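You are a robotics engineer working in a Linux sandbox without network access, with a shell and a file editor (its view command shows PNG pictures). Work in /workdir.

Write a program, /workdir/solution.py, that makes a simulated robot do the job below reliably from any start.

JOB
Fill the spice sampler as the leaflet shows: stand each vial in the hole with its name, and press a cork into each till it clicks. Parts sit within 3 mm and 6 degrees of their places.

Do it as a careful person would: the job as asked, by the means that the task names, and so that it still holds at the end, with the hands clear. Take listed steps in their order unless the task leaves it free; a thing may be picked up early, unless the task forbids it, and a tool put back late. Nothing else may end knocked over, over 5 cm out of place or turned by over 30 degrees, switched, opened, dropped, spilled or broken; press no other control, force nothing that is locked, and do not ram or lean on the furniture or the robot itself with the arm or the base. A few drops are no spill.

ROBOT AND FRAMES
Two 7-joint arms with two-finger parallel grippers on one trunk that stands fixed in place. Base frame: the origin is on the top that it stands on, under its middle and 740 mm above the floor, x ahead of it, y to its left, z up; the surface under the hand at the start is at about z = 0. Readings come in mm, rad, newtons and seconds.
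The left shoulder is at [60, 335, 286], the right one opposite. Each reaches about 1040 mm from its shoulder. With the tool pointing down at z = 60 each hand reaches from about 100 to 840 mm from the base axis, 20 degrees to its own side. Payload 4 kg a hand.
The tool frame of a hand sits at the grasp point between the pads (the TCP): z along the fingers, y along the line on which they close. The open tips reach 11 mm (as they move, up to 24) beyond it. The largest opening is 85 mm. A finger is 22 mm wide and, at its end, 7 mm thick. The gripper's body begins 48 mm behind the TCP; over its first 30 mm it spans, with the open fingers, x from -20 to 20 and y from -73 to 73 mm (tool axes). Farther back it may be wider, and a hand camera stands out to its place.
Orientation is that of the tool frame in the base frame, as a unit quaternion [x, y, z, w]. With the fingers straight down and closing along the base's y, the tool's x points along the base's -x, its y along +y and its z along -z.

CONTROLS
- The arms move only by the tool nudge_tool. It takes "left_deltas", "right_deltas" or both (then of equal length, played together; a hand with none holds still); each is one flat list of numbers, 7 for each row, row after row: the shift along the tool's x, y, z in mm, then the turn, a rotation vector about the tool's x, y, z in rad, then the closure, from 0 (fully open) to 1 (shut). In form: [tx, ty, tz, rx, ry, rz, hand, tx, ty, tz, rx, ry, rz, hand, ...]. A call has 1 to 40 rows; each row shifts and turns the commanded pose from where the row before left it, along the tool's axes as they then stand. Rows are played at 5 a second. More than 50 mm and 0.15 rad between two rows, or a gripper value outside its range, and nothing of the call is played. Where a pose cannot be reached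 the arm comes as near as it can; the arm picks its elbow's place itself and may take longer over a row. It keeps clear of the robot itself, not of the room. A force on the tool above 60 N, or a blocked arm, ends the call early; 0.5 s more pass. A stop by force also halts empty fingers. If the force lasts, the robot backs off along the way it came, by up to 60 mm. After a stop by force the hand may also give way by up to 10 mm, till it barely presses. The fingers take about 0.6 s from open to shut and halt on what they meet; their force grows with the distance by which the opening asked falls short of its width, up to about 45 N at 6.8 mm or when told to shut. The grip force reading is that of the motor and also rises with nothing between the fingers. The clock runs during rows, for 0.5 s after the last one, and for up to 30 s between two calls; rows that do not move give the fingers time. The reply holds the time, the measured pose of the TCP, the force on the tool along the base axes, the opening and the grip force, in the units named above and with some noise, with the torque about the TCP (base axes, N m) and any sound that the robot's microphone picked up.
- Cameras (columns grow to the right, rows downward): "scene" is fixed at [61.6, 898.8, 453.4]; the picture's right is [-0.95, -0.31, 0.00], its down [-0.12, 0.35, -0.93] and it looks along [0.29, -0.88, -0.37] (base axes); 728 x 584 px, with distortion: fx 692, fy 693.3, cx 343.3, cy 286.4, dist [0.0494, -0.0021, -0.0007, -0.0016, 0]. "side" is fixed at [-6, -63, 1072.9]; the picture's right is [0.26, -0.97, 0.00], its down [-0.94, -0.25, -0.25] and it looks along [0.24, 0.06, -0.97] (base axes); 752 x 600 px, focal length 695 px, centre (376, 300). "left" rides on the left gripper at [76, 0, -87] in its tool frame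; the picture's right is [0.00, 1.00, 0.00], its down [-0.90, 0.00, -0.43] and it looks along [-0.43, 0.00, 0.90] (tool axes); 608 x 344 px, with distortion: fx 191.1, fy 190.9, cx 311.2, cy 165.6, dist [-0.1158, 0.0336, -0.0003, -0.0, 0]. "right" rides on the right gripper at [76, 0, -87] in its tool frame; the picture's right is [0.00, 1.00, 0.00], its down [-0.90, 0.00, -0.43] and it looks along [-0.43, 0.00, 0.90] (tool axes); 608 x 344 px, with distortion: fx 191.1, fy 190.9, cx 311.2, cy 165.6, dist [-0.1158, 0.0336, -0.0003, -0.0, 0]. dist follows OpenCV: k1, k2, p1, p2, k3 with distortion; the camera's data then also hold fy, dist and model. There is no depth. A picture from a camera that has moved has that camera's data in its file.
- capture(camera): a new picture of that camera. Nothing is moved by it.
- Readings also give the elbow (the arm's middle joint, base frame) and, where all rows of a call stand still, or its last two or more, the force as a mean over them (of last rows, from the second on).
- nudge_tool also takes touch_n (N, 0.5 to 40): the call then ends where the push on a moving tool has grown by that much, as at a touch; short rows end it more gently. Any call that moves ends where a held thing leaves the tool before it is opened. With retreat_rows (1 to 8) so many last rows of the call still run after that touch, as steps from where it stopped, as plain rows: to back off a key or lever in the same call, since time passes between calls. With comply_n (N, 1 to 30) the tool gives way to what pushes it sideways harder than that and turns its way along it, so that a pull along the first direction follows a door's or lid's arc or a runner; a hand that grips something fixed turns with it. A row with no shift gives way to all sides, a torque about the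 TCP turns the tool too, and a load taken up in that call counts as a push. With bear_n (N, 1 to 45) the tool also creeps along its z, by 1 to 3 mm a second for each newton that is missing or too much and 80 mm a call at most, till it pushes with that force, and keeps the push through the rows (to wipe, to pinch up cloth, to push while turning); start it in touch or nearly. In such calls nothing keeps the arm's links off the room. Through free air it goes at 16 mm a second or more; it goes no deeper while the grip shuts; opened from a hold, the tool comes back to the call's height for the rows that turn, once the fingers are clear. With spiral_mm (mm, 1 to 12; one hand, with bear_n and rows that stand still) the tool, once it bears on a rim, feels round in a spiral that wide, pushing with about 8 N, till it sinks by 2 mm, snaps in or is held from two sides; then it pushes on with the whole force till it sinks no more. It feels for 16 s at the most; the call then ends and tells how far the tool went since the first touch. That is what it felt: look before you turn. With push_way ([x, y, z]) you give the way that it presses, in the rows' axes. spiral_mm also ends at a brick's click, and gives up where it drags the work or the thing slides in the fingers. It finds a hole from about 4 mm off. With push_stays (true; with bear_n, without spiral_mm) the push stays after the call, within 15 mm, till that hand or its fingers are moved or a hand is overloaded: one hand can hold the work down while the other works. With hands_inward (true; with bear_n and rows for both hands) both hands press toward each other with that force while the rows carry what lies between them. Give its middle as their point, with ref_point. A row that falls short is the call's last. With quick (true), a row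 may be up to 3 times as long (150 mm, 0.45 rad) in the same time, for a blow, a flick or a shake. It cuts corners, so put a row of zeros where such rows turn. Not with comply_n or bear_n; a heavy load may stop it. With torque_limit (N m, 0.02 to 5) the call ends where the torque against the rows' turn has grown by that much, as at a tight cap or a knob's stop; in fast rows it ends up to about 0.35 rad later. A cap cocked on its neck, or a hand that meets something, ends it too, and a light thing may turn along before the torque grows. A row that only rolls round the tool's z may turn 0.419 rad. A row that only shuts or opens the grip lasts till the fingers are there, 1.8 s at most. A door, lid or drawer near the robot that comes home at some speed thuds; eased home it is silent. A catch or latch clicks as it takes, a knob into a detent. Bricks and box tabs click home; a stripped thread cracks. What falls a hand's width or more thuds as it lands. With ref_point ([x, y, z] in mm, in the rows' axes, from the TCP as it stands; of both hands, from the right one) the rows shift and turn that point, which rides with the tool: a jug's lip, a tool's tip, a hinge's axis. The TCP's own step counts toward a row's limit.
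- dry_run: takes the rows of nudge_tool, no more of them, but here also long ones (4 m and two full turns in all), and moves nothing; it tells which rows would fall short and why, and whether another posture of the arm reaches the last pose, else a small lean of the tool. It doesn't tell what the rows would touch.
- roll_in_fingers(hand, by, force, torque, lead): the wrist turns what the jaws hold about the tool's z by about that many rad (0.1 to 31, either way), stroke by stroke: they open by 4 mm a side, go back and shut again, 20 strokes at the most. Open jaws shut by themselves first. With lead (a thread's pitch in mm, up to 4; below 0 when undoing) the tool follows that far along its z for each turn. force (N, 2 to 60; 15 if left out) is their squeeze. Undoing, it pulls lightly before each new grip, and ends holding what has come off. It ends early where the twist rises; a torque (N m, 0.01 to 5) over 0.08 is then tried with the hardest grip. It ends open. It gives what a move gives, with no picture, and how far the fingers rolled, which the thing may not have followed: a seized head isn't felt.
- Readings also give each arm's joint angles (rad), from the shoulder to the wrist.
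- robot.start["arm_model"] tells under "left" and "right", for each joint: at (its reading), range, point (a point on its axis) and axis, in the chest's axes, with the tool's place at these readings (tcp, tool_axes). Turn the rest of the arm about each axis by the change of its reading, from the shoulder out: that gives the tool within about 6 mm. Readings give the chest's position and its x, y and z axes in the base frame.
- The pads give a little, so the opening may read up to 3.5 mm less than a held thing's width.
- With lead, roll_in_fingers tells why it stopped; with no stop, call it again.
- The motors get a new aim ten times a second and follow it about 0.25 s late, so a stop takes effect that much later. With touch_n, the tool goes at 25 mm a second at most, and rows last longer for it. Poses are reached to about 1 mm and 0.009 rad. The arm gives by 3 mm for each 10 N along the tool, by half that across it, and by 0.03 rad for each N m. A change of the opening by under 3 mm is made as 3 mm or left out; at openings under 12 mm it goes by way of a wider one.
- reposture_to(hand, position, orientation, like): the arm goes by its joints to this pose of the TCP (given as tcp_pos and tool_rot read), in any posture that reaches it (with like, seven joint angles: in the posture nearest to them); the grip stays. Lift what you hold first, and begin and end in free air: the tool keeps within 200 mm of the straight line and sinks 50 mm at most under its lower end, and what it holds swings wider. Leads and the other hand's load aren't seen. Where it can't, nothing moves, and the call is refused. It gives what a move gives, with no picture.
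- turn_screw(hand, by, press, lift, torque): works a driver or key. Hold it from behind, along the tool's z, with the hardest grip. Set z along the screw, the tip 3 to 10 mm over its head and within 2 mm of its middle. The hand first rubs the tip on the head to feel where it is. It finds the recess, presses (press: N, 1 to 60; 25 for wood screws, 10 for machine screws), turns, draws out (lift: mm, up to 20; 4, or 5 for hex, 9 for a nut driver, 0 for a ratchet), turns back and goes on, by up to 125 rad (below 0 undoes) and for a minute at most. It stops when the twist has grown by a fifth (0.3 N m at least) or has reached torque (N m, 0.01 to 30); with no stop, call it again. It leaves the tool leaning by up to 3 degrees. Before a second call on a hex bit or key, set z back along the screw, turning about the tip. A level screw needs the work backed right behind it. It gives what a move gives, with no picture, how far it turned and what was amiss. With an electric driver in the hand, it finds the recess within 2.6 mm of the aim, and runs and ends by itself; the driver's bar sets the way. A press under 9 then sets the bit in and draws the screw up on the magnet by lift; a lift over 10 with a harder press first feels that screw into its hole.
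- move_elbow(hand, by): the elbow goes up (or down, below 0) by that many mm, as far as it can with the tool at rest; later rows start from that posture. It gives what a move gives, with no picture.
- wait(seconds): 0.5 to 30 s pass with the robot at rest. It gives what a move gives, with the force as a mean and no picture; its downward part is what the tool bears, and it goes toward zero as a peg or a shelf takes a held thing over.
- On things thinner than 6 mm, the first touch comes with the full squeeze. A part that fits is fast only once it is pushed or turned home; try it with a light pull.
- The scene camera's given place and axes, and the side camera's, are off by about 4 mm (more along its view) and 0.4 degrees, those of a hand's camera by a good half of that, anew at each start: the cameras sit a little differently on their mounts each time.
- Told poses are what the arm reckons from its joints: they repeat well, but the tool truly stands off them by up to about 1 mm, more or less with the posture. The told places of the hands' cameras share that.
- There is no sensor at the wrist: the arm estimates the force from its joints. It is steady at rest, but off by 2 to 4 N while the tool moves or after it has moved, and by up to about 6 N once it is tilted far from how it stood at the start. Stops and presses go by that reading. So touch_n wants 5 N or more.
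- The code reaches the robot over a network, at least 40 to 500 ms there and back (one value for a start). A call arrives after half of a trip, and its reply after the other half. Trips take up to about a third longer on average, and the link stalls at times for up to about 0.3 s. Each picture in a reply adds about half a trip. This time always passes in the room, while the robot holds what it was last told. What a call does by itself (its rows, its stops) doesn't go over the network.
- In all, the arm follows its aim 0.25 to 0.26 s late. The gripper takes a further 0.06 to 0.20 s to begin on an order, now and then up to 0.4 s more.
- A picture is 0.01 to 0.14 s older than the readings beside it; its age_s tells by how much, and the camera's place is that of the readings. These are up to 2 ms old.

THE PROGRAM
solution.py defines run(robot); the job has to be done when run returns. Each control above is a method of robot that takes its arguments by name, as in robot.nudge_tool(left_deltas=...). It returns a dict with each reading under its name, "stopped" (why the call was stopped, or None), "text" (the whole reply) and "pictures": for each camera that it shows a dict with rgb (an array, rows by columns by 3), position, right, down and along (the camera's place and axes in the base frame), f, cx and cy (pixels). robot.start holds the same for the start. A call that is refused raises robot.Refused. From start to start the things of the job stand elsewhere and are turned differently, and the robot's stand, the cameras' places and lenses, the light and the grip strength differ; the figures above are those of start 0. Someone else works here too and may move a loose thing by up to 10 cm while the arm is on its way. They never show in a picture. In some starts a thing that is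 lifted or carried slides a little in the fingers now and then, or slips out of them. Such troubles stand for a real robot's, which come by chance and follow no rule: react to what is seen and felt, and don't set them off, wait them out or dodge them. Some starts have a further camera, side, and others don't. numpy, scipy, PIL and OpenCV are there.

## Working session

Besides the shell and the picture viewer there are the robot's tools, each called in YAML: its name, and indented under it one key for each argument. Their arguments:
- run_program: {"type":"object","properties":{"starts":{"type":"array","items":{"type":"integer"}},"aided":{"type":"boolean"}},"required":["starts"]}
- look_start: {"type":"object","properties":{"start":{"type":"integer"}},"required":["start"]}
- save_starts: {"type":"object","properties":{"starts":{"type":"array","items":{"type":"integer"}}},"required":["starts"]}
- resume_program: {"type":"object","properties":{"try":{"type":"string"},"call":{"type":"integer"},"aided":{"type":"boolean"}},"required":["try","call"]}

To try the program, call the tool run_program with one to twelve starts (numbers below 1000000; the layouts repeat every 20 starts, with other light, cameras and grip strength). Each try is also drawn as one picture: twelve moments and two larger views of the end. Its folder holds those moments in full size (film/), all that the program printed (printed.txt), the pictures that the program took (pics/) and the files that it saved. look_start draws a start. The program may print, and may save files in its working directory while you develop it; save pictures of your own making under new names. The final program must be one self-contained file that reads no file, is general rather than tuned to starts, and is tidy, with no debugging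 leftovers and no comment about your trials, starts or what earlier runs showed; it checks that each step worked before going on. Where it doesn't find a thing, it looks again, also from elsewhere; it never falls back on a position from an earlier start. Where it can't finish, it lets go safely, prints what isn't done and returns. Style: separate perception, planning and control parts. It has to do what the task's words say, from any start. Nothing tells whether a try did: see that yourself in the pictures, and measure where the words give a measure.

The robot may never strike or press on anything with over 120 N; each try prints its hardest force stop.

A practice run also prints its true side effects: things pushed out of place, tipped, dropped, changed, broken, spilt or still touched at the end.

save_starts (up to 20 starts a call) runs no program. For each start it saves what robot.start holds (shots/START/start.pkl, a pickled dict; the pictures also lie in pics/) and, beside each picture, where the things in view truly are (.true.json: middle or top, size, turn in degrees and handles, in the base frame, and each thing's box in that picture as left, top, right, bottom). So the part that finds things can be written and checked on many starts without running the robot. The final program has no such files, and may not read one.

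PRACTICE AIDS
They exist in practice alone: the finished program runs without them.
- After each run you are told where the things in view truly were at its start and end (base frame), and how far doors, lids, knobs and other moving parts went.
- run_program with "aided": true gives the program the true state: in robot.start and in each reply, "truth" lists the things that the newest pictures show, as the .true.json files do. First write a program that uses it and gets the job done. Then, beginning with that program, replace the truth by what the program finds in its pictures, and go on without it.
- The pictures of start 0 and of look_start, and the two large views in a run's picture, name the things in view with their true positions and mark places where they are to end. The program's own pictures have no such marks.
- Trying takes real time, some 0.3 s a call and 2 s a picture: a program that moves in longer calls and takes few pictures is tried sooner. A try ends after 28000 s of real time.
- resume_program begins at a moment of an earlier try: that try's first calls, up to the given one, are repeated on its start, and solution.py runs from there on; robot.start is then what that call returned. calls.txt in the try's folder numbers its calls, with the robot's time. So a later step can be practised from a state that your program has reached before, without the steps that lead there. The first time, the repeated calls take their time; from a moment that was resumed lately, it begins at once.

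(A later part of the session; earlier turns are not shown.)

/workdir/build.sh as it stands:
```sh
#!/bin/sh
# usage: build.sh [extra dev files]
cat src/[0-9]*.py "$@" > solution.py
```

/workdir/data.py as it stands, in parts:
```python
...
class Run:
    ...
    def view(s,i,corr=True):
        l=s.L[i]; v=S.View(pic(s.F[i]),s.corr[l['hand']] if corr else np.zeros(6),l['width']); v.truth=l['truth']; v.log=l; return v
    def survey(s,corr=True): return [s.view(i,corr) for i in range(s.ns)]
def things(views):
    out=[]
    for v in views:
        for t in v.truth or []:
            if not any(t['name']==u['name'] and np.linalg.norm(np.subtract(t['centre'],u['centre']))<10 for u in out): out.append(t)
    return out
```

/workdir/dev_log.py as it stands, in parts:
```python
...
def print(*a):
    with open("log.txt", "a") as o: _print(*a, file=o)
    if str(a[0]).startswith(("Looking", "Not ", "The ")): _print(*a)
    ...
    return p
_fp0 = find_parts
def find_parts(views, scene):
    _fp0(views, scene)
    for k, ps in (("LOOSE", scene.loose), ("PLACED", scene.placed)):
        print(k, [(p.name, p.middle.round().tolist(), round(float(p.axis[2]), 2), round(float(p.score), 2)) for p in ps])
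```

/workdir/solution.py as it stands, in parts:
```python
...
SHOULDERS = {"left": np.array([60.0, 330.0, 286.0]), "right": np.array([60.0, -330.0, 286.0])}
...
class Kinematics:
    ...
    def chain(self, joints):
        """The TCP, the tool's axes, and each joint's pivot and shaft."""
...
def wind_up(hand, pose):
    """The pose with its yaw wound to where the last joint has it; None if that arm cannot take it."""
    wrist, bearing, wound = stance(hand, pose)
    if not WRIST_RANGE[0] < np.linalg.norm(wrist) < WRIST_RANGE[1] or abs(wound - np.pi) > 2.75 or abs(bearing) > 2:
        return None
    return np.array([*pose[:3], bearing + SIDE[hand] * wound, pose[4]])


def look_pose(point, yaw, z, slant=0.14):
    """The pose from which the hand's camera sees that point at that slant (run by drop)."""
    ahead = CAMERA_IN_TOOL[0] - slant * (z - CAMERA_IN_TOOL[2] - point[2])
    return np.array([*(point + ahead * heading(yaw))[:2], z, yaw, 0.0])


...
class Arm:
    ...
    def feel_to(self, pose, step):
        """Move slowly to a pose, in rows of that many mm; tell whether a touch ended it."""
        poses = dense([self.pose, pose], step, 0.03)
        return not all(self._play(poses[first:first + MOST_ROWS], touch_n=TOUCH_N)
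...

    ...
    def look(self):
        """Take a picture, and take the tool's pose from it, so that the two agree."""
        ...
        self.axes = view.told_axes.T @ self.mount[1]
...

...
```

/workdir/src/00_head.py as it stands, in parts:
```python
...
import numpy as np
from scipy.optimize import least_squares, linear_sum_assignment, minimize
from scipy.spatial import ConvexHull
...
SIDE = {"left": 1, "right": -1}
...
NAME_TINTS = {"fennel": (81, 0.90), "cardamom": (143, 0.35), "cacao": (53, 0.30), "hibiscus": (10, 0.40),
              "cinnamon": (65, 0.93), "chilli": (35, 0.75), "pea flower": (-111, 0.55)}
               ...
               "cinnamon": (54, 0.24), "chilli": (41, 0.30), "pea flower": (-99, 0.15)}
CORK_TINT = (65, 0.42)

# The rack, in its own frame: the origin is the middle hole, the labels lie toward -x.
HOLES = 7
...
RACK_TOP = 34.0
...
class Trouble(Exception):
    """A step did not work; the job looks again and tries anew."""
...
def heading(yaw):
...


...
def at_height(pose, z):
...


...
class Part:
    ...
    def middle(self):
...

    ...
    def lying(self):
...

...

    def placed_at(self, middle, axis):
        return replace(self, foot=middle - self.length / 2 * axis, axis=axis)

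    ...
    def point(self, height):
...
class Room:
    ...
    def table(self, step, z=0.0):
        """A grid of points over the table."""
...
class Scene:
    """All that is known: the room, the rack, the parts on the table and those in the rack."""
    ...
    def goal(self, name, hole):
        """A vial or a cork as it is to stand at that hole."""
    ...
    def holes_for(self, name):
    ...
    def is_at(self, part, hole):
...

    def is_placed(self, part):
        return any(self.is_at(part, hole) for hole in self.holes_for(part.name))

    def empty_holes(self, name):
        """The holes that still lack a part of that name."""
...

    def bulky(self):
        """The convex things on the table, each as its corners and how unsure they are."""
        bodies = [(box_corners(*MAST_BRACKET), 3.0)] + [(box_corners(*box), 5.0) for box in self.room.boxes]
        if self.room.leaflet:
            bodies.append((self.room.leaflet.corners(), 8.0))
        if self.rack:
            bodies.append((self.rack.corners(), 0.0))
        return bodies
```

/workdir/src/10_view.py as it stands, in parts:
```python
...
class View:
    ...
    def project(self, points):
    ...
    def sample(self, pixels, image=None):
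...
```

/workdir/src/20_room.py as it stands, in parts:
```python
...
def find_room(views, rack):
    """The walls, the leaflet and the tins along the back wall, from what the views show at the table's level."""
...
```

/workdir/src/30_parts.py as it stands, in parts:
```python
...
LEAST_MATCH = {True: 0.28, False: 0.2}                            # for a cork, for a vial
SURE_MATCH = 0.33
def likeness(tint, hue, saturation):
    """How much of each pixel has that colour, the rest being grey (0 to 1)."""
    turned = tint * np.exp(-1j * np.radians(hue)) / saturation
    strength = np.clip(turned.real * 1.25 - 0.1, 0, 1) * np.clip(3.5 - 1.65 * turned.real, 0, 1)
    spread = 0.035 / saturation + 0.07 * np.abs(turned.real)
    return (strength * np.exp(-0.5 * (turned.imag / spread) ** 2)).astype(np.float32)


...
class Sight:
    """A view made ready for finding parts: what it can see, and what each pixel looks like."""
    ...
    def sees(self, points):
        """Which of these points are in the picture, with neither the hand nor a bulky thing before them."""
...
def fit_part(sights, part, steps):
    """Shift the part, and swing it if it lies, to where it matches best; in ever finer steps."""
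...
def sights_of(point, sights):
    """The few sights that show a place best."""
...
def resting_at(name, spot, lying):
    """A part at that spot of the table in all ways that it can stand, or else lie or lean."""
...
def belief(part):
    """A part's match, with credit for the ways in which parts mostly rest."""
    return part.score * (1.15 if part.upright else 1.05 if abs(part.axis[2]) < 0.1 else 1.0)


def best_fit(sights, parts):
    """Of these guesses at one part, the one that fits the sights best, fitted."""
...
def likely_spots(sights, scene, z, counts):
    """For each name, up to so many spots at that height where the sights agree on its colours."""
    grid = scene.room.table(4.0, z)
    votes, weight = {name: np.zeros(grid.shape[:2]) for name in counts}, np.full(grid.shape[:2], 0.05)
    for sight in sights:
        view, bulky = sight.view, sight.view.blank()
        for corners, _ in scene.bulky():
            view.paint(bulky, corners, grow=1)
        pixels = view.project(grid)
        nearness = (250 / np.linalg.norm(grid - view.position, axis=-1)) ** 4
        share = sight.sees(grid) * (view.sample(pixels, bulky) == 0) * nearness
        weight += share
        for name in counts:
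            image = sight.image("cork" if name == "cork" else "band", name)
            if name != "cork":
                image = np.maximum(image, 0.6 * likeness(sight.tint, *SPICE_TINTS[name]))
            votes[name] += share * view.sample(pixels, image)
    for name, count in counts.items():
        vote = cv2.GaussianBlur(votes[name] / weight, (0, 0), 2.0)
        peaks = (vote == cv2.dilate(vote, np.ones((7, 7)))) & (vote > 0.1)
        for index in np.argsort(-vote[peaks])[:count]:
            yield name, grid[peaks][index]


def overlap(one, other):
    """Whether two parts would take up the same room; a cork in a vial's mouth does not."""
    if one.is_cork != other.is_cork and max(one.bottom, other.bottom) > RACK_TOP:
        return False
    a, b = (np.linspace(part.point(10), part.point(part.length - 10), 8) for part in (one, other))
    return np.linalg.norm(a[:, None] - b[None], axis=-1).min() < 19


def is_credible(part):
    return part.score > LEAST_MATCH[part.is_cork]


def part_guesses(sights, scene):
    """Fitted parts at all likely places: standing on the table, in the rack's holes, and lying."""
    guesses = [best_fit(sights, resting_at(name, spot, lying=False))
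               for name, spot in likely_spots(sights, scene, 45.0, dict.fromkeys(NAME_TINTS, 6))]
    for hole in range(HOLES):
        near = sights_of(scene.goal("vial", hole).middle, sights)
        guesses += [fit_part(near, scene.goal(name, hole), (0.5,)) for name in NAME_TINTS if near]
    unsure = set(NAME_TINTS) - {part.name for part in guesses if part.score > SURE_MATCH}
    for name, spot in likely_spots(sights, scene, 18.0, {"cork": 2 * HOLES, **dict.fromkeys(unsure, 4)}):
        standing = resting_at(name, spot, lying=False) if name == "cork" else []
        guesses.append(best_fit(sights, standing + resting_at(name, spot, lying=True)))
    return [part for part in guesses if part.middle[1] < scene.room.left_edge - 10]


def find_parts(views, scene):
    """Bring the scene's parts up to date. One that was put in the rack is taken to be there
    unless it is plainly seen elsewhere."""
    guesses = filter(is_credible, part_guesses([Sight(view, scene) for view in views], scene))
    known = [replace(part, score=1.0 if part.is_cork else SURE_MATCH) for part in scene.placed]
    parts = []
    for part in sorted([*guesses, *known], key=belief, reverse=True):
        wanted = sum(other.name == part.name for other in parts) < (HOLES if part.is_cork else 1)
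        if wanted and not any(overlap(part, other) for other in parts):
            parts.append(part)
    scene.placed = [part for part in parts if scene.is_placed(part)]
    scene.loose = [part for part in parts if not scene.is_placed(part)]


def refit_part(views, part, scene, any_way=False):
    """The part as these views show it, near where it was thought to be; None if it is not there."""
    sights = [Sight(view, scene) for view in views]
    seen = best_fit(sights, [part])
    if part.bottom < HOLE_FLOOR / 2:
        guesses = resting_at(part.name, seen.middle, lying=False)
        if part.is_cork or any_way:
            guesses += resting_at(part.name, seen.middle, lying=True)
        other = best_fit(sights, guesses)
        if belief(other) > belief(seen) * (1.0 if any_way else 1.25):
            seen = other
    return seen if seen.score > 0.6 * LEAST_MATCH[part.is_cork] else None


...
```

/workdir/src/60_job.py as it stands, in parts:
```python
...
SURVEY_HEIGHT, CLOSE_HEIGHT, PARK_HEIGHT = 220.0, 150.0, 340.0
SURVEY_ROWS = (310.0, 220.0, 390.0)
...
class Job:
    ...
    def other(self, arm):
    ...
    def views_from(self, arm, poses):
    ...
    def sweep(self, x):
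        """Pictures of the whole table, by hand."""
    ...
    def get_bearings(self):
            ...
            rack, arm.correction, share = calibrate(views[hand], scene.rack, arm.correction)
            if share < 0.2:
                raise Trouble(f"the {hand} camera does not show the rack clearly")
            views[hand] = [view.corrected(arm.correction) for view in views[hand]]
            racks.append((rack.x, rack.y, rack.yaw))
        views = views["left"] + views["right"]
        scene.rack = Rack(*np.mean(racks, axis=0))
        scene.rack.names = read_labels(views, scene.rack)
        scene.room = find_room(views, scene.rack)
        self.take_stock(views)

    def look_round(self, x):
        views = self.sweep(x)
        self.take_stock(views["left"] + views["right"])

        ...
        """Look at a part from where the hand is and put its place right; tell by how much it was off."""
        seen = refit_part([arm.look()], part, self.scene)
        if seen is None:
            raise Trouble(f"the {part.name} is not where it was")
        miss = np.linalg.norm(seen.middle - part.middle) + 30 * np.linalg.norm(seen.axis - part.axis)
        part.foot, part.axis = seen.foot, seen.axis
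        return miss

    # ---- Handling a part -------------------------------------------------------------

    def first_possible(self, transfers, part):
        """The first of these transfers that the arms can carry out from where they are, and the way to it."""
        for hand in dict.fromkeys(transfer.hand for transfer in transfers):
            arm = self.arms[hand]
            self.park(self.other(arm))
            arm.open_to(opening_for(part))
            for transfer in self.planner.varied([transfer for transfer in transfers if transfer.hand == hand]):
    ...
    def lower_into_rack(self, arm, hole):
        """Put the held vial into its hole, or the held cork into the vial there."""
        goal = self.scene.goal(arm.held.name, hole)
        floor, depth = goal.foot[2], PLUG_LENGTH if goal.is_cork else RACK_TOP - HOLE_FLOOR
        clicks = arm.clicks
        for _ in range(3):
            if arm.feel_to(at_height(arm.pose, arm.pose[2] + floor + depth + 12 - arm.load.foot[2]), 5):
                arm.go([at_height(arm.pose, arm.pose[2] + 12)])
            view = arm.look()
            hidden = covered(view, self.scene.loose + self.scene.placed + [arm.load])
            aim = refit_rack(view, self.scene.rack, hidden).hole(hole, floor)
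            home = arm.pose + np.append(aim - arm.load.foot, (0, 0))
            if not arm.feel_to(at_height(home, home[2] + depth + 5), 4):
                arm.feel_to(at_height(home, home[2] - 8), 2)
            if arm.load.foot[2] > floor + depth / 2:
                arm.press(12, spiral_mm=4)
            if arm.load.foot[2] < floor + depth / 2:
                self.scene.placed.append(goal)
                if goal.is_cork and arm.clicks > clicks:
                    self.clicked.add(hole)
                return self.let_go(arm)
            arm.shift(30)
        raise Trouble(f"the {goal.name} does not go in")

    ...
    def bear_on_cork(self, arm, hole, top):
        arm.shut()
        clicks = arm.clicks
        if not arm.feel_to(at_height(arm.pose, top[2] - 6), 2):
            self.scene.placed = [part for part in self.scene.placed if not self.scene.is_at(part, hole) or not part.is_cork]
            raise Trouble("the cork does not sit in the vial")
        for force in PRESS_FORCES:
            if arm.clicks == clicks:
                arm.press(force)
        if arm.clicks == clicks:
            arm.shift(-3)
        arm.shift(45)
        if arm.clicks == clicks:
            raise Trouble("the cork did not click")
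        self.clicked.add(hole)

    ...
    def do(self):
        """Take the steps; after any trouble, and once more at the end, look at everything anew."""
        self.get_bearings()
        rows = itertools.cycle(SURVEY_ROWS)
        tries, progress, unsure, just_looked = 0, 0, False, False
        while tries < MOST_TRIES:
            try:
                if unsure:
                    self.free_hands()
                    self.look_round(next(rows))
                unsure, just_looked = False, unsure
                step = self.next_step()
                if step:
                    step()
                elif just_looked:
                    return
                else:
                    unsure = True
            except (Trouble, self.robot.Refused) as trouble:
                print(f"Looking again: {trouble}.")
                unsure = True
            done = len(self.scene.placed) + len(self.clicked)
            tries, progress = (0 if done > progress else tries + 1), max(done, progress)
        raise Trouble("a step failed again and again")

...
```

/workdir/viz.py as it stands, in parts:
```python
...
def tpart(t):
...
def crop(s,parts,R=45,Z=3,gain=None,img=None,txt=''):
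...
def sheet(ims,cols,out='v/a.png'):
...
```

```bash
cd /workdir && python - <<'EOF'
def sub(f,a,b):
    s=open(f).read(); assert s.count(a)==1,(f,a,s.count(a)); open(f,'w').write(s.replace(a,b))
f='src/30_parts.py'
sub(f,'''    """A part's match, with credit for the ways in which parts mostly rest."""
    return part.score * (1.15 if part.upright else 1.05 if abs(part.axis[2]) < 0.1 else 1.0)''',
'''    """A part's match, with credit for the ways in which vials mostly rest."""
    return part.score * (1.0 if part.is_cork else 1.15 if part.upright else 1.05 if abs(part.axis[2]) < 0.1 else 1.0)''')
sub(f,'''        peaks = (vote == cv2.dilate(vote, np.ones((7, 7)))) & (vote > 0.1)
        for index in np.argsort(-vote[peaks])[:count]:
            yield name, grid[peaks][index]
''','''        for _ in range(count):
            if vote.max() > 0.1:
                spot = grid.reshape(-1, 3)[vote.argmax()]
                vote[np.linalg.norm(grid - spot, axis=-1) < 26] = 0
                yield name, spot
''')
sub(f,'''    """Fitted parts at all likely places: standing on the table, in the rack's holes, and lying."""
    guesses = [best_fit(sights, resting_at(name, spot, lying=False))
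               for name, spot in likely_spots(sights, scene, 45.0, dict.fromkeys(NAME_TINTS, 6))]
    for hole in range(HOLES):
        near = sights_of(scene.goal("vial", hole).middle, sights)
        guesses += [fit_part(near, scene.goal(name, hole), (0.5,)) for name in NAME_TINTS if near]
    unsure = set(NAME_TINTS) - {part.name for part in guesses if part.score > SURE_MATCH}
    for name, spot in likely_spots(sights, scene, 18.0, {"cork": 2 * HOLES, **dict.fromkeys(unsure, 4)}):
''','''    """Fitted parts at all likely places on the table, of the kinds that the rack still lacks."""
    names = [name for name in NAME_TINTS if scene.empty_holes(name)]
    guesses = [best_fit(sights, resting_at(name, spot, lying=False))
               for name, spot in likely_spots(sights, scene, 45.0, dict.fromkeys(names, 6))]
    unsure = [name for name in names if not any(part.name == name and part.score > SURE_MATCH for part in guesses)]
    for name, spot in likely_spots(sights, scene, 18.0, {"cork": 3 * HOLES, **dict.fromkeys(unsure, 4)}):
''')
sub(f,'''    """Bring the scene's parts up to date. One that was put in the rack is taken to be there
    unless it is plainly seen elsewhere."""
    guesses = filter(is_credible, part_guesses([Sight(view, scene) for view in views], scene))
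    known = [replace(part, score=1.0 if part.is_cork else SURE_MATCH) for part in scene.placed]
    parts = []
    for part in sorted([*guesses, *known], key=belief, reverse=True):
        wanted = sum(other.name == part.name for other in parts) < (HOLES if part.is_cork else 1)
        if wanted and not any(overlap(part, other) for other in parts):
            parts.append(part)
    scene.placed = [part for part in parts if scene.is_placed(part)]
    scene.loose = [part for part in parts if not scene.is_placed(part)]
''','''    """The parts on the table."""
    guesses = filter(is_credible, part_guesses([Sight(view, scene) for view in views], scene))
    parts = []
    for part in sorted(guesses, key=belief, reverse=True):
        wanted = sum(other.name == part.name for other in parts) < len(scene.empty_holes(part.name))
        if wanted and not any(overlap(part, other) for other in parts):
            parts.append(part)
    return parts
''')
sub(f,'''    """Whether two parts would take up the same room; a cork in a vial's mouth does not."""
    if one.is_cork != other.is_cork and max(one.bottom, other.bottom) > RACK_TOP:
        return False
''','''    """Whether two parts would take up the same room."""
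''')
EOF
cat > t_find.py <<'EOF'
from viz import *
import sys,glob,time
def kind(p): return 'up' if p.upright else 'ly' if p.lying else 'inv'
def tkind(t): return 'up' if t['tilt']<10 else 'inv' if t['tilt']>170 else 'ly'
def sets(r):
    yield 'survey',r.survey()
    i=r.ns
    while i<len(r.L):
        k=i
        while k<len(r.L) and r.L[k]['tag'] in('views_from','<listcomp>') and abs(r.L[k]['pos'][2]-220)<3: k+=1
        if k-i>=7: yield f'sweep{i}',[r.view(j) for j in range(i,k)]
        i=k+1
_pg=S.part_guesses
def pg(s,sc):
    global G; G=_pg(s,sc); return G
S.part_guesses=pg
if __name__=='__main__':
  for d in sys.argv[1:]:
    r=Run(d); room=S.find_room(r.survey(),r.rack)
    for tag,vs in sets(r):
        A=[t for t in things(vs) if 'vial' in t['name']]; inrack=lambda t: abs(t['centre'][0]-r.rack.x)<8 and t['centre'][2]>48
        sc=S.Scene(room,r.rack); sc.placed=[sc.goal(tpart(t).name,round(3-(t['centre'][1]-r.rack.y)/48)) for t in A if inrack(t)]
        t0=time.time(); C=S.find_parts(vs,sc); dt=time.time()-t0
        T=[t for t in A if not inrack(t)]; good=[]; msg=[]
        for t in T:
            n=tpart(t).name; near=[c for c in C if c.name==n and np.linalg.norm((c.middle-t['centre'])[:2])<16]
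            if not near: msg.append(f'MISSING {n} {t["centre"]} {tkind(t)}'); continue
            c=near[0]; good.append(c); e=np.linalg.norm((c.middle-t['centre'])[:2])
            if kind(c)!=tkind(t) or e>4 or c.score<.3: msg.append(f'{n} {tkind(t)}->{kind(c)} e{e:.0f} s{c.score:.2f}')
        msg+=[f'GHOST {c.name} {c.middle.round()} {c.score:.2f}' for c in C if c not in good]
        junk=sorted([c for c in G if not any(S.overlap(c,g) for g in good)],key=lambda c:-c.score)[:1]
        print(d[5:],tag,len(T),'%.0fs'%dt,'junk',[(c.name,kind(c),c.middle.round().astype(int).tolist(),round(float(c.score),2)) for c in junk],'; '.join(msg),flush=True)
EOF
export OMP_NUM_THREADS=1; sh build.sh; (python t_find.py runs/007_* runs/008_start{1,11,14,16,18,2,3,4} > a.txt &  python t_find.py runs/008_start{5,6,7,9} runs/009_* > b.txt; wait); cat a.txt b.txt
```

```text
007_start0 survey 14 8s junk [('cardamom', 'inv', [249, 383, 44], 0.26)] 
007_start0 sweep55 4 29s junk [('cork', 'ly', [574, 643, 15], 0.2)] 
007_start8 survey 14 10s junk [('cork', 'ly', [116, 598, 15], 0.2)] 
007_start8 sweep18 14 6s junk [('cork', 'ly', [460, 598, 15], 0.21)] 
007_start8 sweep75 2 5s junk [('cork', 'ly', [456, 599, 15], 0.22)] 
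008_start1 survey 14 10s junk [('cork', 'ly', [228, 658, 16], 0.2)] 
008_start1 sweep42 8 5s junk [('cork', 'ly', [614, 690, 15], 0.17)] 
008_start11 survey 14 11s junk [('hibiscus', 'inv', [116, 289, 44], 0.11)] 
008_start14 survey 14 9s junk [('cork', 'ly', [482, 552, 15], 0.22)] cork up->ly e4 s0.54
008_start16 survey 14 10s junk [('cork', 'ly', [442, 552, 15], 0.24)] 
008_start18 survey 14 12s junk [('pea flower', 'up', [214, 420, 44], 0.21)] 
008_start2 survey 14 10s junk [('cork', 'ly', [358, 90, 15], 0.25)] 
008_start2 sweep49 6 3s junk [('cork', 'ly', [556, 599, 15], 0.21)] 
008_start3 survey 14 12s junk [('cacao', 'up', [260, -499, 44], 0.13)] 
008_start3 sweep57 4 5s junk [] 
008_start4 survey 14 16s junk [('cardamom', 'inv', [340, 226, 44], 0.25)] cork up->ly e4 s0.49; cork up->ly e3 s0.48
008_start5 survey 14 13s junk [('fennel', 'inv', [314, 228, 44], 0.17)] 
008_start5 sweep53 5 5s junk [] 
008_start6 survey 14 15s junk [('hibiscus', 'ly', [346, 28, 46], 0.09)] cardamom up->up e1 s0.28
008_start7 survey 14 10s junk [('cork', 'ly', [472, 553, 15], 0.23)] 
008_start9 survey 14 11s junk [('cardamom', 'inv', [286, 278, 44], 0.16)] 
009_start10 survey 14 10s junk [('cork', 'ly', [486, 553, 15], 0.25)] 
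009_start10 sweep45 14 12s junk [('cork', 'ly', [484, 554, 15], 0.26)] 
009_start12 survey 14 11s junk [] 
009_start12 sweep45 14 8s junk [('cork', 'ly', [368, -26, 16], 0.13)] cork ly->ly e6 s0.40
009_start13 survey 14 9s junk [('cacao', 'up', [221, 140, 44], 0.1)] 
009_start13 sweep45 14 13s junk [('cacao', 'up', [220, 142, 44], 0.11)] 
009_start15 survey 14 15s junk [('cacao', 'inv', [317, -539, 44], 0.17)] 
009_start15 sweep45 14 15s junk [('cacao', 'inv', [318, -308, 44], 0.14)] cinnamon up->up e1 s0.26
009_start17 survey 14 13s junk [('cork', 'ly', [169, 552, 15], 0.23)] cardamom up->up e1 s0.22
009_start17 sweep45 14 12s junk [('chilli', 'up', [220, 78, 44], 0.24)] cardamom ly->ly e2 s0.28; MISSING cacao [220.0, 78.0, 44.0] up
009_start19 survey 14 10s junk [('pea flower', 'up', [212, 486, 44], 0.23)] 
009_start19 sweep44 14 10s junk [('pea flower', 'up', [160, 388, 44], 0.13)] MISSING cork [598.0, -519.0, 16.0] ly
```

```bash
cd /workdir && cat > t_tint.py <<'EOF'
from viz import *
import sys
names=list(S.NAME_TINTS)+['cork']
print(' '*12,*['%-22s'%n for n in names])
for d in sorted(glob.glob('runs/00[789]_*')):
    r=Run(d); vs=r.survey(); sc=S.Scene(S.find_room(vs,r.rack),r.rack); ss=[S.Sight(v,sc) for v in vs]
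    T=[tpart(t) for t in things(vs) if 'vial' in t['name']]; row=[]
    for n in names:
        acc=[]; sco=[]
        for p in T:
            if p.name!=n: continue
            near=S.sights_of(p.middle,ss); p=S.fit_part(near,p,(1,.5)); sco.append(p.score)
            for s in near:
                e=s.view.position-p.foot; a0=np.arctan2(e[1],e[0])
                if n=='cork': pts=np.array([p.point(25)+8*S.heading(a) for a in np.arange(8)])
                else:
                    if np.hypot(*e[:2])<0.45*e[2]: continue
                    pts=np.array([p.point(h)+15*S.heading(a0+a) for a in np.linspace(-.8,.8,7) for h in (35,37,47,49)])
                ok=s.sees(pts)
                if ok.sum()>3:
                    px=s.view.project(pts[ok]); acc+=list(s.view.sample(px,s.tint.real.copy())+1j*s.view.sample(px,s.tint.imag.copy()))
        m=np.median(np.real(acc))+1j*np.median(np.imag(acc)) if acc else 0
        row.append('%4.0f %.2f s%.2f       '%(np.degrees(np.angle(m)),abs(m),min(sco)))
    print('%-12s'%d[5:],*row,flush=True)
print(S.NAME_TINTS,S.CORK_TINT)
EOF
export OMP_NUM_THREADS=1; python t_tint.py | sed 's/   */  /g'
```

```text
  fennel  cardamom  cacao  hibiscus  cinnamon  chilli  pea flower  cork  
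007_start0  81 0.91 s0.50  146 0.39 s0.56  53 0.39 s0.54  8 0.40 s0.48  64 0.90 s0.38  34 0.85 s0.54  -111 0.52 s0.46  65 0.41 s0.54  
007_start8  82 0.94 s0.50  143 0.41 s0.56  53 0.37 s0.56  6 0.40 s0.44  64 0.89 s0.53  34 0.86 s0.56  -114 0.70 s0.53  64 0.42 s0.59  
008_start1  80 0.82 s0.48  143 0.39 s0.49  55 0.29 s0.51  11 0.40 s0.57  63 0.83 s0.54  33 0.94 s0.60  -112 0.60 s0.54  64 0.41 s0.59  
008_start11  81 0.96 s0.56  144 0.40 s0.37  53 0.32 s0.58  10 0.41 s0.53  65 0.97 s0.54  34 0.70 s0.42  -113 0.63 s0.52  64 0.42 s0.43  
008_start14  80 0.81 s0.44  130 0.32 s0.35  55 0.25 s0.49  10 0.39 s0.52  64 0.88 s0.47  34 0.73 s0.49  -113 0.64 s0.53  65 0.41 s0.52  
008_start16  81 0.78 s0.46  138 0.31 s0.48  52 0.37 s0.53  13 0.44 s0.54  58 0.59 s0.39  32 0.79 s0.52  -110 0.45 s0.47  65 0.43 s0.51  
008_start18  82 0.93 s0.55  144 0.41 s0.51  55 0.35 s0.55  9 0.40 s0.57  64 0.91 s0.39  36 0.86 s0.54  -113 0.62 s0.58  65 0.42 s0.53  
008_start2  81 0.90 s0.39  144 0.36 s0.41  53 0.35 s0.48  12 0.41 s0.56  64 0.94 s0.46  34 0.83 s0.57  -112 0.60 s0.51  64 0.42 s0.47  
008_start3  82 0.98 s0.42  149 0.37 s0.34  51 0.31 s0.50  18 0.40 s0.39  65 0.93 s0.42  34 0.79 s0.49  0 0.00 s0.39  64 0.40 s0.50  
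008_start4  82 0.91 s0.52  145 0.38 s0.48  56 0.25 s0.41  12 0.33 s0.47  67 1.07 s0.32  34 0.82 s0.56  -113 0.59 s0.46  65 0.41 s0.46  
008_start5  82 0.97 s0.54  137 0.31 s0.47  52 0.34 s0.53  10 0.41 s0.58  64 0.92 s0.52  35 0.84 s0.55  -113 0.62 s0.57  65 0.40 s0.58  
008_start6  81 0.90 s0.49  140 0.32 s0.28  50 0.28 s0.48  7 0.36 s0.33  62 0.81 s0.44  35 0.70 s0.48  -111 0.59 s0.43  65 0.41 s0.37  
008_start7  82 0.95 s0.56  144 0.38 s0.45  54 0.33 s0.50  10 0.39 s0.55  65 0.97 s0.56  36 0.71 s0.45  0 0.00 s0.34  65 0.42 s0.56  
008_start9  83 0.91 s0.46  145 0.42 s0.56  55 0.34 s0.46  10 0.39 s0.53  66 0.94 s0.57  35 0.76 s0.55  -114 0.70 s0.51  64 0.41 s0.43  
009_start10  82 0.87 s0.48  150 0.46 s0.37  56 0.40 s0.56  9 0.41 s0.54  64 0.88 s0.56  34 1.00 s0.55  -111 0.50 s0.42  64 0.42 s0.55  
009_start12  82 0.95 s0.50  143 0.39 s0.52  56 0.32 s0.57  10 0.40 s0.48  66 1.00 s0.50  36 0.82 s0.45  -111 0.61 s0.52  64 0.41 s0.35  
009_start13  82 0.96 s0.53  145 0.40 s0.57  56 0.27 s0.54  11 0.39 s0.51  64 0.90 s0.47  34 0.86 s0.57  -108 0.43 s0.45  66 0.41 s0.53  
009_start15  82 0.96 s0.53  147 0.40 s0.45  54 0.34 s0.56  13 0.41 s0.49  64 0.93 s0.39  34 0.78 s0.55  -111 0.51 s0.55  65 0.42 s0.57  
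009_start17  83 0.89 s0.39  153 0.39 s0.22  53 0.34 s0.49  6 0.40 s0.45  64 0.92 s0.51  34 0.86 s0.55  -112 0.62 s0.50  64 0.41 s0.49  
009_start19  82 0.96 s0.52  147 0.44 s0.46  49 0.30 s0.47  11 0.39 s0.50  65 0.98 s0.51  36 0.91 s0.56  -111 0.61 s0.58  65 0.41 s0.60  
{'fennel': (81, 0.9), 'cardamom': (143, 0.35), 'cacao': (53, 0.3), 'hibiscus': (10, 0.4), 'cinnamon': (65, 0.93), 'chilli': (35, 0.75), 'pea flower': (-111, 0.55)} (65, 0.42)
```

```bash
cd /workdir && cat > t_tint2.py <<'EOF'
from viz import *
import sys
L0=S.likeness
def mk(k,lo):
    def likeness(tint, hue, saturation):
        turned = tint * np.exp(-1j * np.radians(hue)) / saturation
        strength = np.clip(turned.real * 1.25 - 0.1, 0, 1) * np.clip(3.5 - 1.65 * turned.real, 0, 1)
        spread = 0.035 / saturation + (k if abs(hue)>100 else .07) * np.abs(turned.real)
        return (strength * np.exp(-0.5 * (turned.imag / spread) ** 2)).astype(np.float32)
    return likeness
res={}; ims=[]
for d in sorted(glob.glob('runs/00[789]_*')):
    r=Run(d); vs=r.survey(); sc=S.Scene(S.find_room(vs,r.rack),r.rack); ss=[S.Sight(v,sc) for v in vs]
    T=[tpart(t) for t in things(vs) if 'vial' in t['name']]
    for k in (.07,.15,.25):
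        S.likeness=mk(k,0)
        for s in ss: s.images={}
        for p in T:
            if p.name in('cardamom','pea flower'):
                near=S.sights_of(p.middle,ss); q=S.fit_part(near,p,(1,.5)); res.setdefault((p.name,k),[]).append(q.score)
                if k==.15 and p.name=='cardamom' and q.score<.4: ims+=[crop(s,[q],R=30,Z=3,txt=d[9:]+' %.2f'%q.score) for s in near[:4]]
for k,v in sorted(res.items()): print(k,np.sort(v)[:8],np.mean(v).round(2))
sheet(ims,8)
EOF
export OMP_NUM_THREADS=1; python t_tint2.py
```

```text
('cardamom', 0.07) [0.22 0.28 0.34 0.35 0.37 0.37 0.41 0.45] 0.45
('cardamom', 0.15) [0.28 0.3  0.37 0.37 0.39 0.4  0.42 0.47] 0.46
('cardamom', 0.25) [0.31 0.32 0.37 0.39 0.41 0.42 0.42 0.47] 0.47
('pea flower', 0.07) [0.34 0.39 0.42 0.43 0.45 0.46 0.46 0.47] 0.49
('pea flower', 0.15) [0.34 0.4  0.44 0.44 0.47 0.47 0.47 0.48] 0.5
('pea flower', 0.25) [0.35 0.4  0.45 0.45 0.47 0.47 0.48 0.49] 0.5
```

View /workdir/v/a.png

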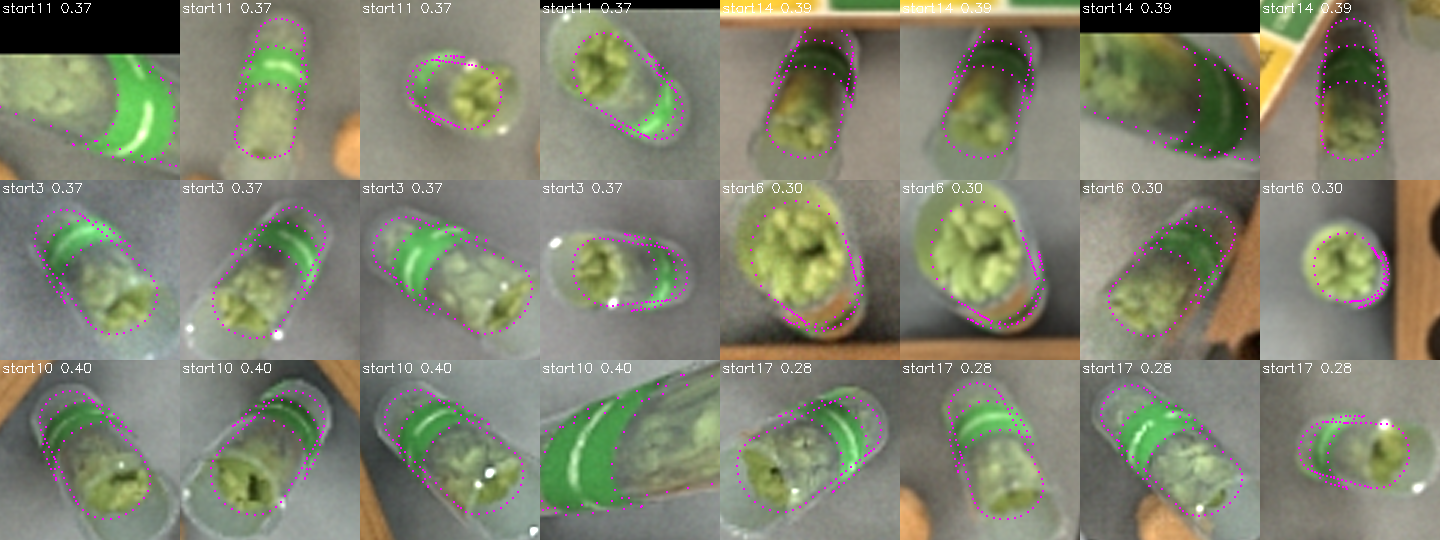

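```bash
cd /workdir && python - <<'EOF'
def sub(f,a,b):
    s=open(f).read(); assert s.count(a)==1,(f,a,s.count(a)); open(f,'w').write(s.replace(a,b))
f='src/30_parts.py'
sub(f,'''    spread = 0.035 / saturation + 0.07 * np.abs(turned.real)
''','''    play = 0.07 if abs(hue) < 100 else 0.2    # only the warm hues lie close together
    spread = 0.035 / saturation + play * np.abs(turned.real)
''')
sub(f,'''def is_credible(part):
    return part.score > LEAST_MATCH[part.is_cork]
''','''def is_possible(part):
    return part.score > 0.6 * LEAST_MATCH[part.is_cork]


def is_credible(part):
    return part.score > LEAST_MATCH[part.is_cork]
''')
sub(f,'''    """The parts on the table."""
    guesses = filter(is_credible,''','''    """The parts on the table; those with a low score want a closer look."""
    guesses = filter(is_possible,''')
sub(f,'''    return seen if seen.score > 0.6 * LEAST_MATCH[part.is_cork] else None''','''    return seen if is_possible(seen) else None''')

f='src/00_head.py'
sub(f,'''    def is_placed(self, part):
        return any(self.is_at(part, hole) for hole in self.holes_for(part.name))

''','')
sub(f,'''    def bulky(self):''','''    def lacks(self, name):
        """Whether a part of that name is neither in the rack nor known on the table."""
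        return sum(part.name == name for part in self.loose) < len(self.empty_holes(name))

    def forget(self, name, hole):
        self.placed = [part for part in self.placed if part.name != name or not self.is_at(part, hole)]

    def bulky(self):''')
sub(f,'''CORK_TINT = (65, 0.42)
''','''CORK_TINT = (65, 0.42)
PART_NAMES = (*NAME_TINTS, "cork")
''')
sub(f,'''    def placed_at(self, middle, axis):''','''    def gap_to(self, other):
        """How far the two are from lying alike, in mm."""
        return np.linalg.norm(self.middle - other.middle) + 30 * np.linalg.norm(self.axis - other.axis)

    def placed_at(self, middle, axis):''')
sub(f,'from scipy.optimize import least_squares, linear_sum_assignment, minimize','from scipy.optimize import least_squares, linear_sum_assignment')

f='src/60_job.py'
s=open(f).read()
a=s.index('    def look_round(self, x):'); b=s.index('    # ---- Handling a part')
s=s[:a]+'''    def look_round(self, views=()):
        """Look over the table, row by row, till all parts are accounted for."""
        views = list(views)
        for x in SURVEY_ROWS:
            if x != SURVEY_ROWS[0] or not views:
                views += itertools.chain(*self.sweep(x).values())
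            self.take_stock(views)
            if not any(map(self.scene.lacks, PART_NAMES)):
                return

    def take_stock(self, views):
        """Bring the parts up to date, with a closer look at those that are unclear, moved or missing."""
        scene = self.scene
        before, scene.loose = scene.loose, find_parts(views, scene)
        for part in list(scene.loose):
            moved = before and min(map(part.gap_to, before)) > 6
            if moved or not part.upright or part.score < SURE_MATCH:
                self.inspect(part)
        for part in before:
            if scene.lacks(part.name) and not any(overlap(part, other) for other in scene.loose):
                scene.loose.append(part)
                self.inspect(part)
        for name in PART_NAMES:
            for hole in scene.empty_holes(name):
                if scene.lacks(name) and self.is_in_rack(name, hole):
                    scene.placed.append(scene.goal(name, hole))

    def seen_closely(self, part):
        """The part as it looks from near by and from several sides; None if it is not there."""
        views = []
        for arm in sorted(self.arms.values(), key=lambda arm: np.linalg.norm(SHOULDERS[arm.hand] - part.middle)):
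            for yaw in SIDE[arm.hand] * np.array([1.0, 2.4, 3.8, 5.2, 1.7, 3.1, 4.5]):
                pose = look_pose(part.middle, yaw, CLOSE_HEIGHT, slant=0.45)
                if len(views) < 3 and wind_up(arm.hand, pose) is not None:
                    views += self.views_from(arm, [pose])
        seen = views and refit_part(views, part, self.scene, any_way=True)
        return seen if seen and is_credible(seen) else None

    def inspect(self, part):
        """See how a loose part lies; forget it if it is not there."""
        seen = self.seen_closely(part)
        self.scene.loose.remove(part)
        if seen and not any(overlap(seen, other) for other in self.scene.loose):
            self.scene.loose.append(seen)

    def is_in_rack(self, name, hole):
        seen = self.seen_closely(self.scene.goal(name, hole))
        return seen is not None and self.scene.is_at(seen, hole)

    def check_place(self, arm, part):
        """Look at a part from where the hand is and put its place right; tell by how much it was off."""
        seen = refit_part([arm.look()], part, self.scene)
        if seen is None:
            raise Trouble(f"the {part.name} is not where it was")
        miss = seen.gap_to(part)
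        part.foot, part.axis = seen.foot, seen.axis
        return miss

'''+s[b:]
open(f,'w').write(s)
sub(f,'''        scene.room = find_room(views, scene.rack)
        self.take_stock(views)''','''        scene.room = find_room(views, scene.rack)
        self.look_round(views)''')
sub(f,'''            if not arm.feel_to(at_height(home, home[2] + depth + 5), 4):
                arm.feel_to(at_height(home, home[2] - 8), 2)
''','''            if not (arm.feel_to(at_height(home, home[2] + depth + 5), 4) or arm.feel_to(at_height(home, home[2] - 8), 2)):
                self.scene.forget(self.scene.rack.names[hole], hole)
                raise Trouble(f"the {goal.name} finds nothing to stand on")
''')
sub(f,'''            self.scene.placed = [part for part in self.scene.placed if not self.scene.is_at(part, hole) or not part.is_cork]
''','''            self.scene.forget("cork", hole)
''')
sub(f,'''        rows = itertools.cycle(SURVEY_ROWS)
''','')
sub(f,'self.look_round(next(rows))','self.look_round()')

f='dev_log.py'
s=open(f).read()
a=s.index('_fp0 = find_parts')
s=s[:a]+'''_fp0 = find_parts
_D = lambda ps: [(p.name, p.middle.round().astype(int).tolist(), round(float(p.axis[2]), 2), round(float(p.score), 2)) for p in ps]
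def find_parts(views, scene):
    ps = _fp0(views, scene); print("FOUND", _D(ps)); return ps
_ts0 = Job.take_stock
def _ts(self, views):
    _ts0(self, views); print("LOOSE", _D(self.scene.loose)); print("PLACED", len(self.scene.placed))
Job.take_stock = _ts
'''
open(f,'w').write(s)
EOF
sh build.sh dev_log.py; python -c "import solution"; python -m pyflakes solution.py 2>&1 | head; rm -f log.txt
```

```text
python3.13: No module named pyflakes
```

```bash
cd /workdir && python - <<'EOF'
def sub(f,a,b):
    s=open(f).read(); assert s.count(a)==1,(f,a,s.count(a)); open(f,'w').write(s.replace(a,b))
sub('src/60_job.py','moved = before and min(map(part.gap_to, before)) > 6','moved = (before or scene.placed) and all(part.gap_to(other) > 6 for other in before)')
EOF
sh build.sh dev_log.py; python -c "import solution"; df -h /workdir | tail -1; du -sh runs
```

```text
/dev/vda        252G  2.1G   80G   3% /
566M	runs
```

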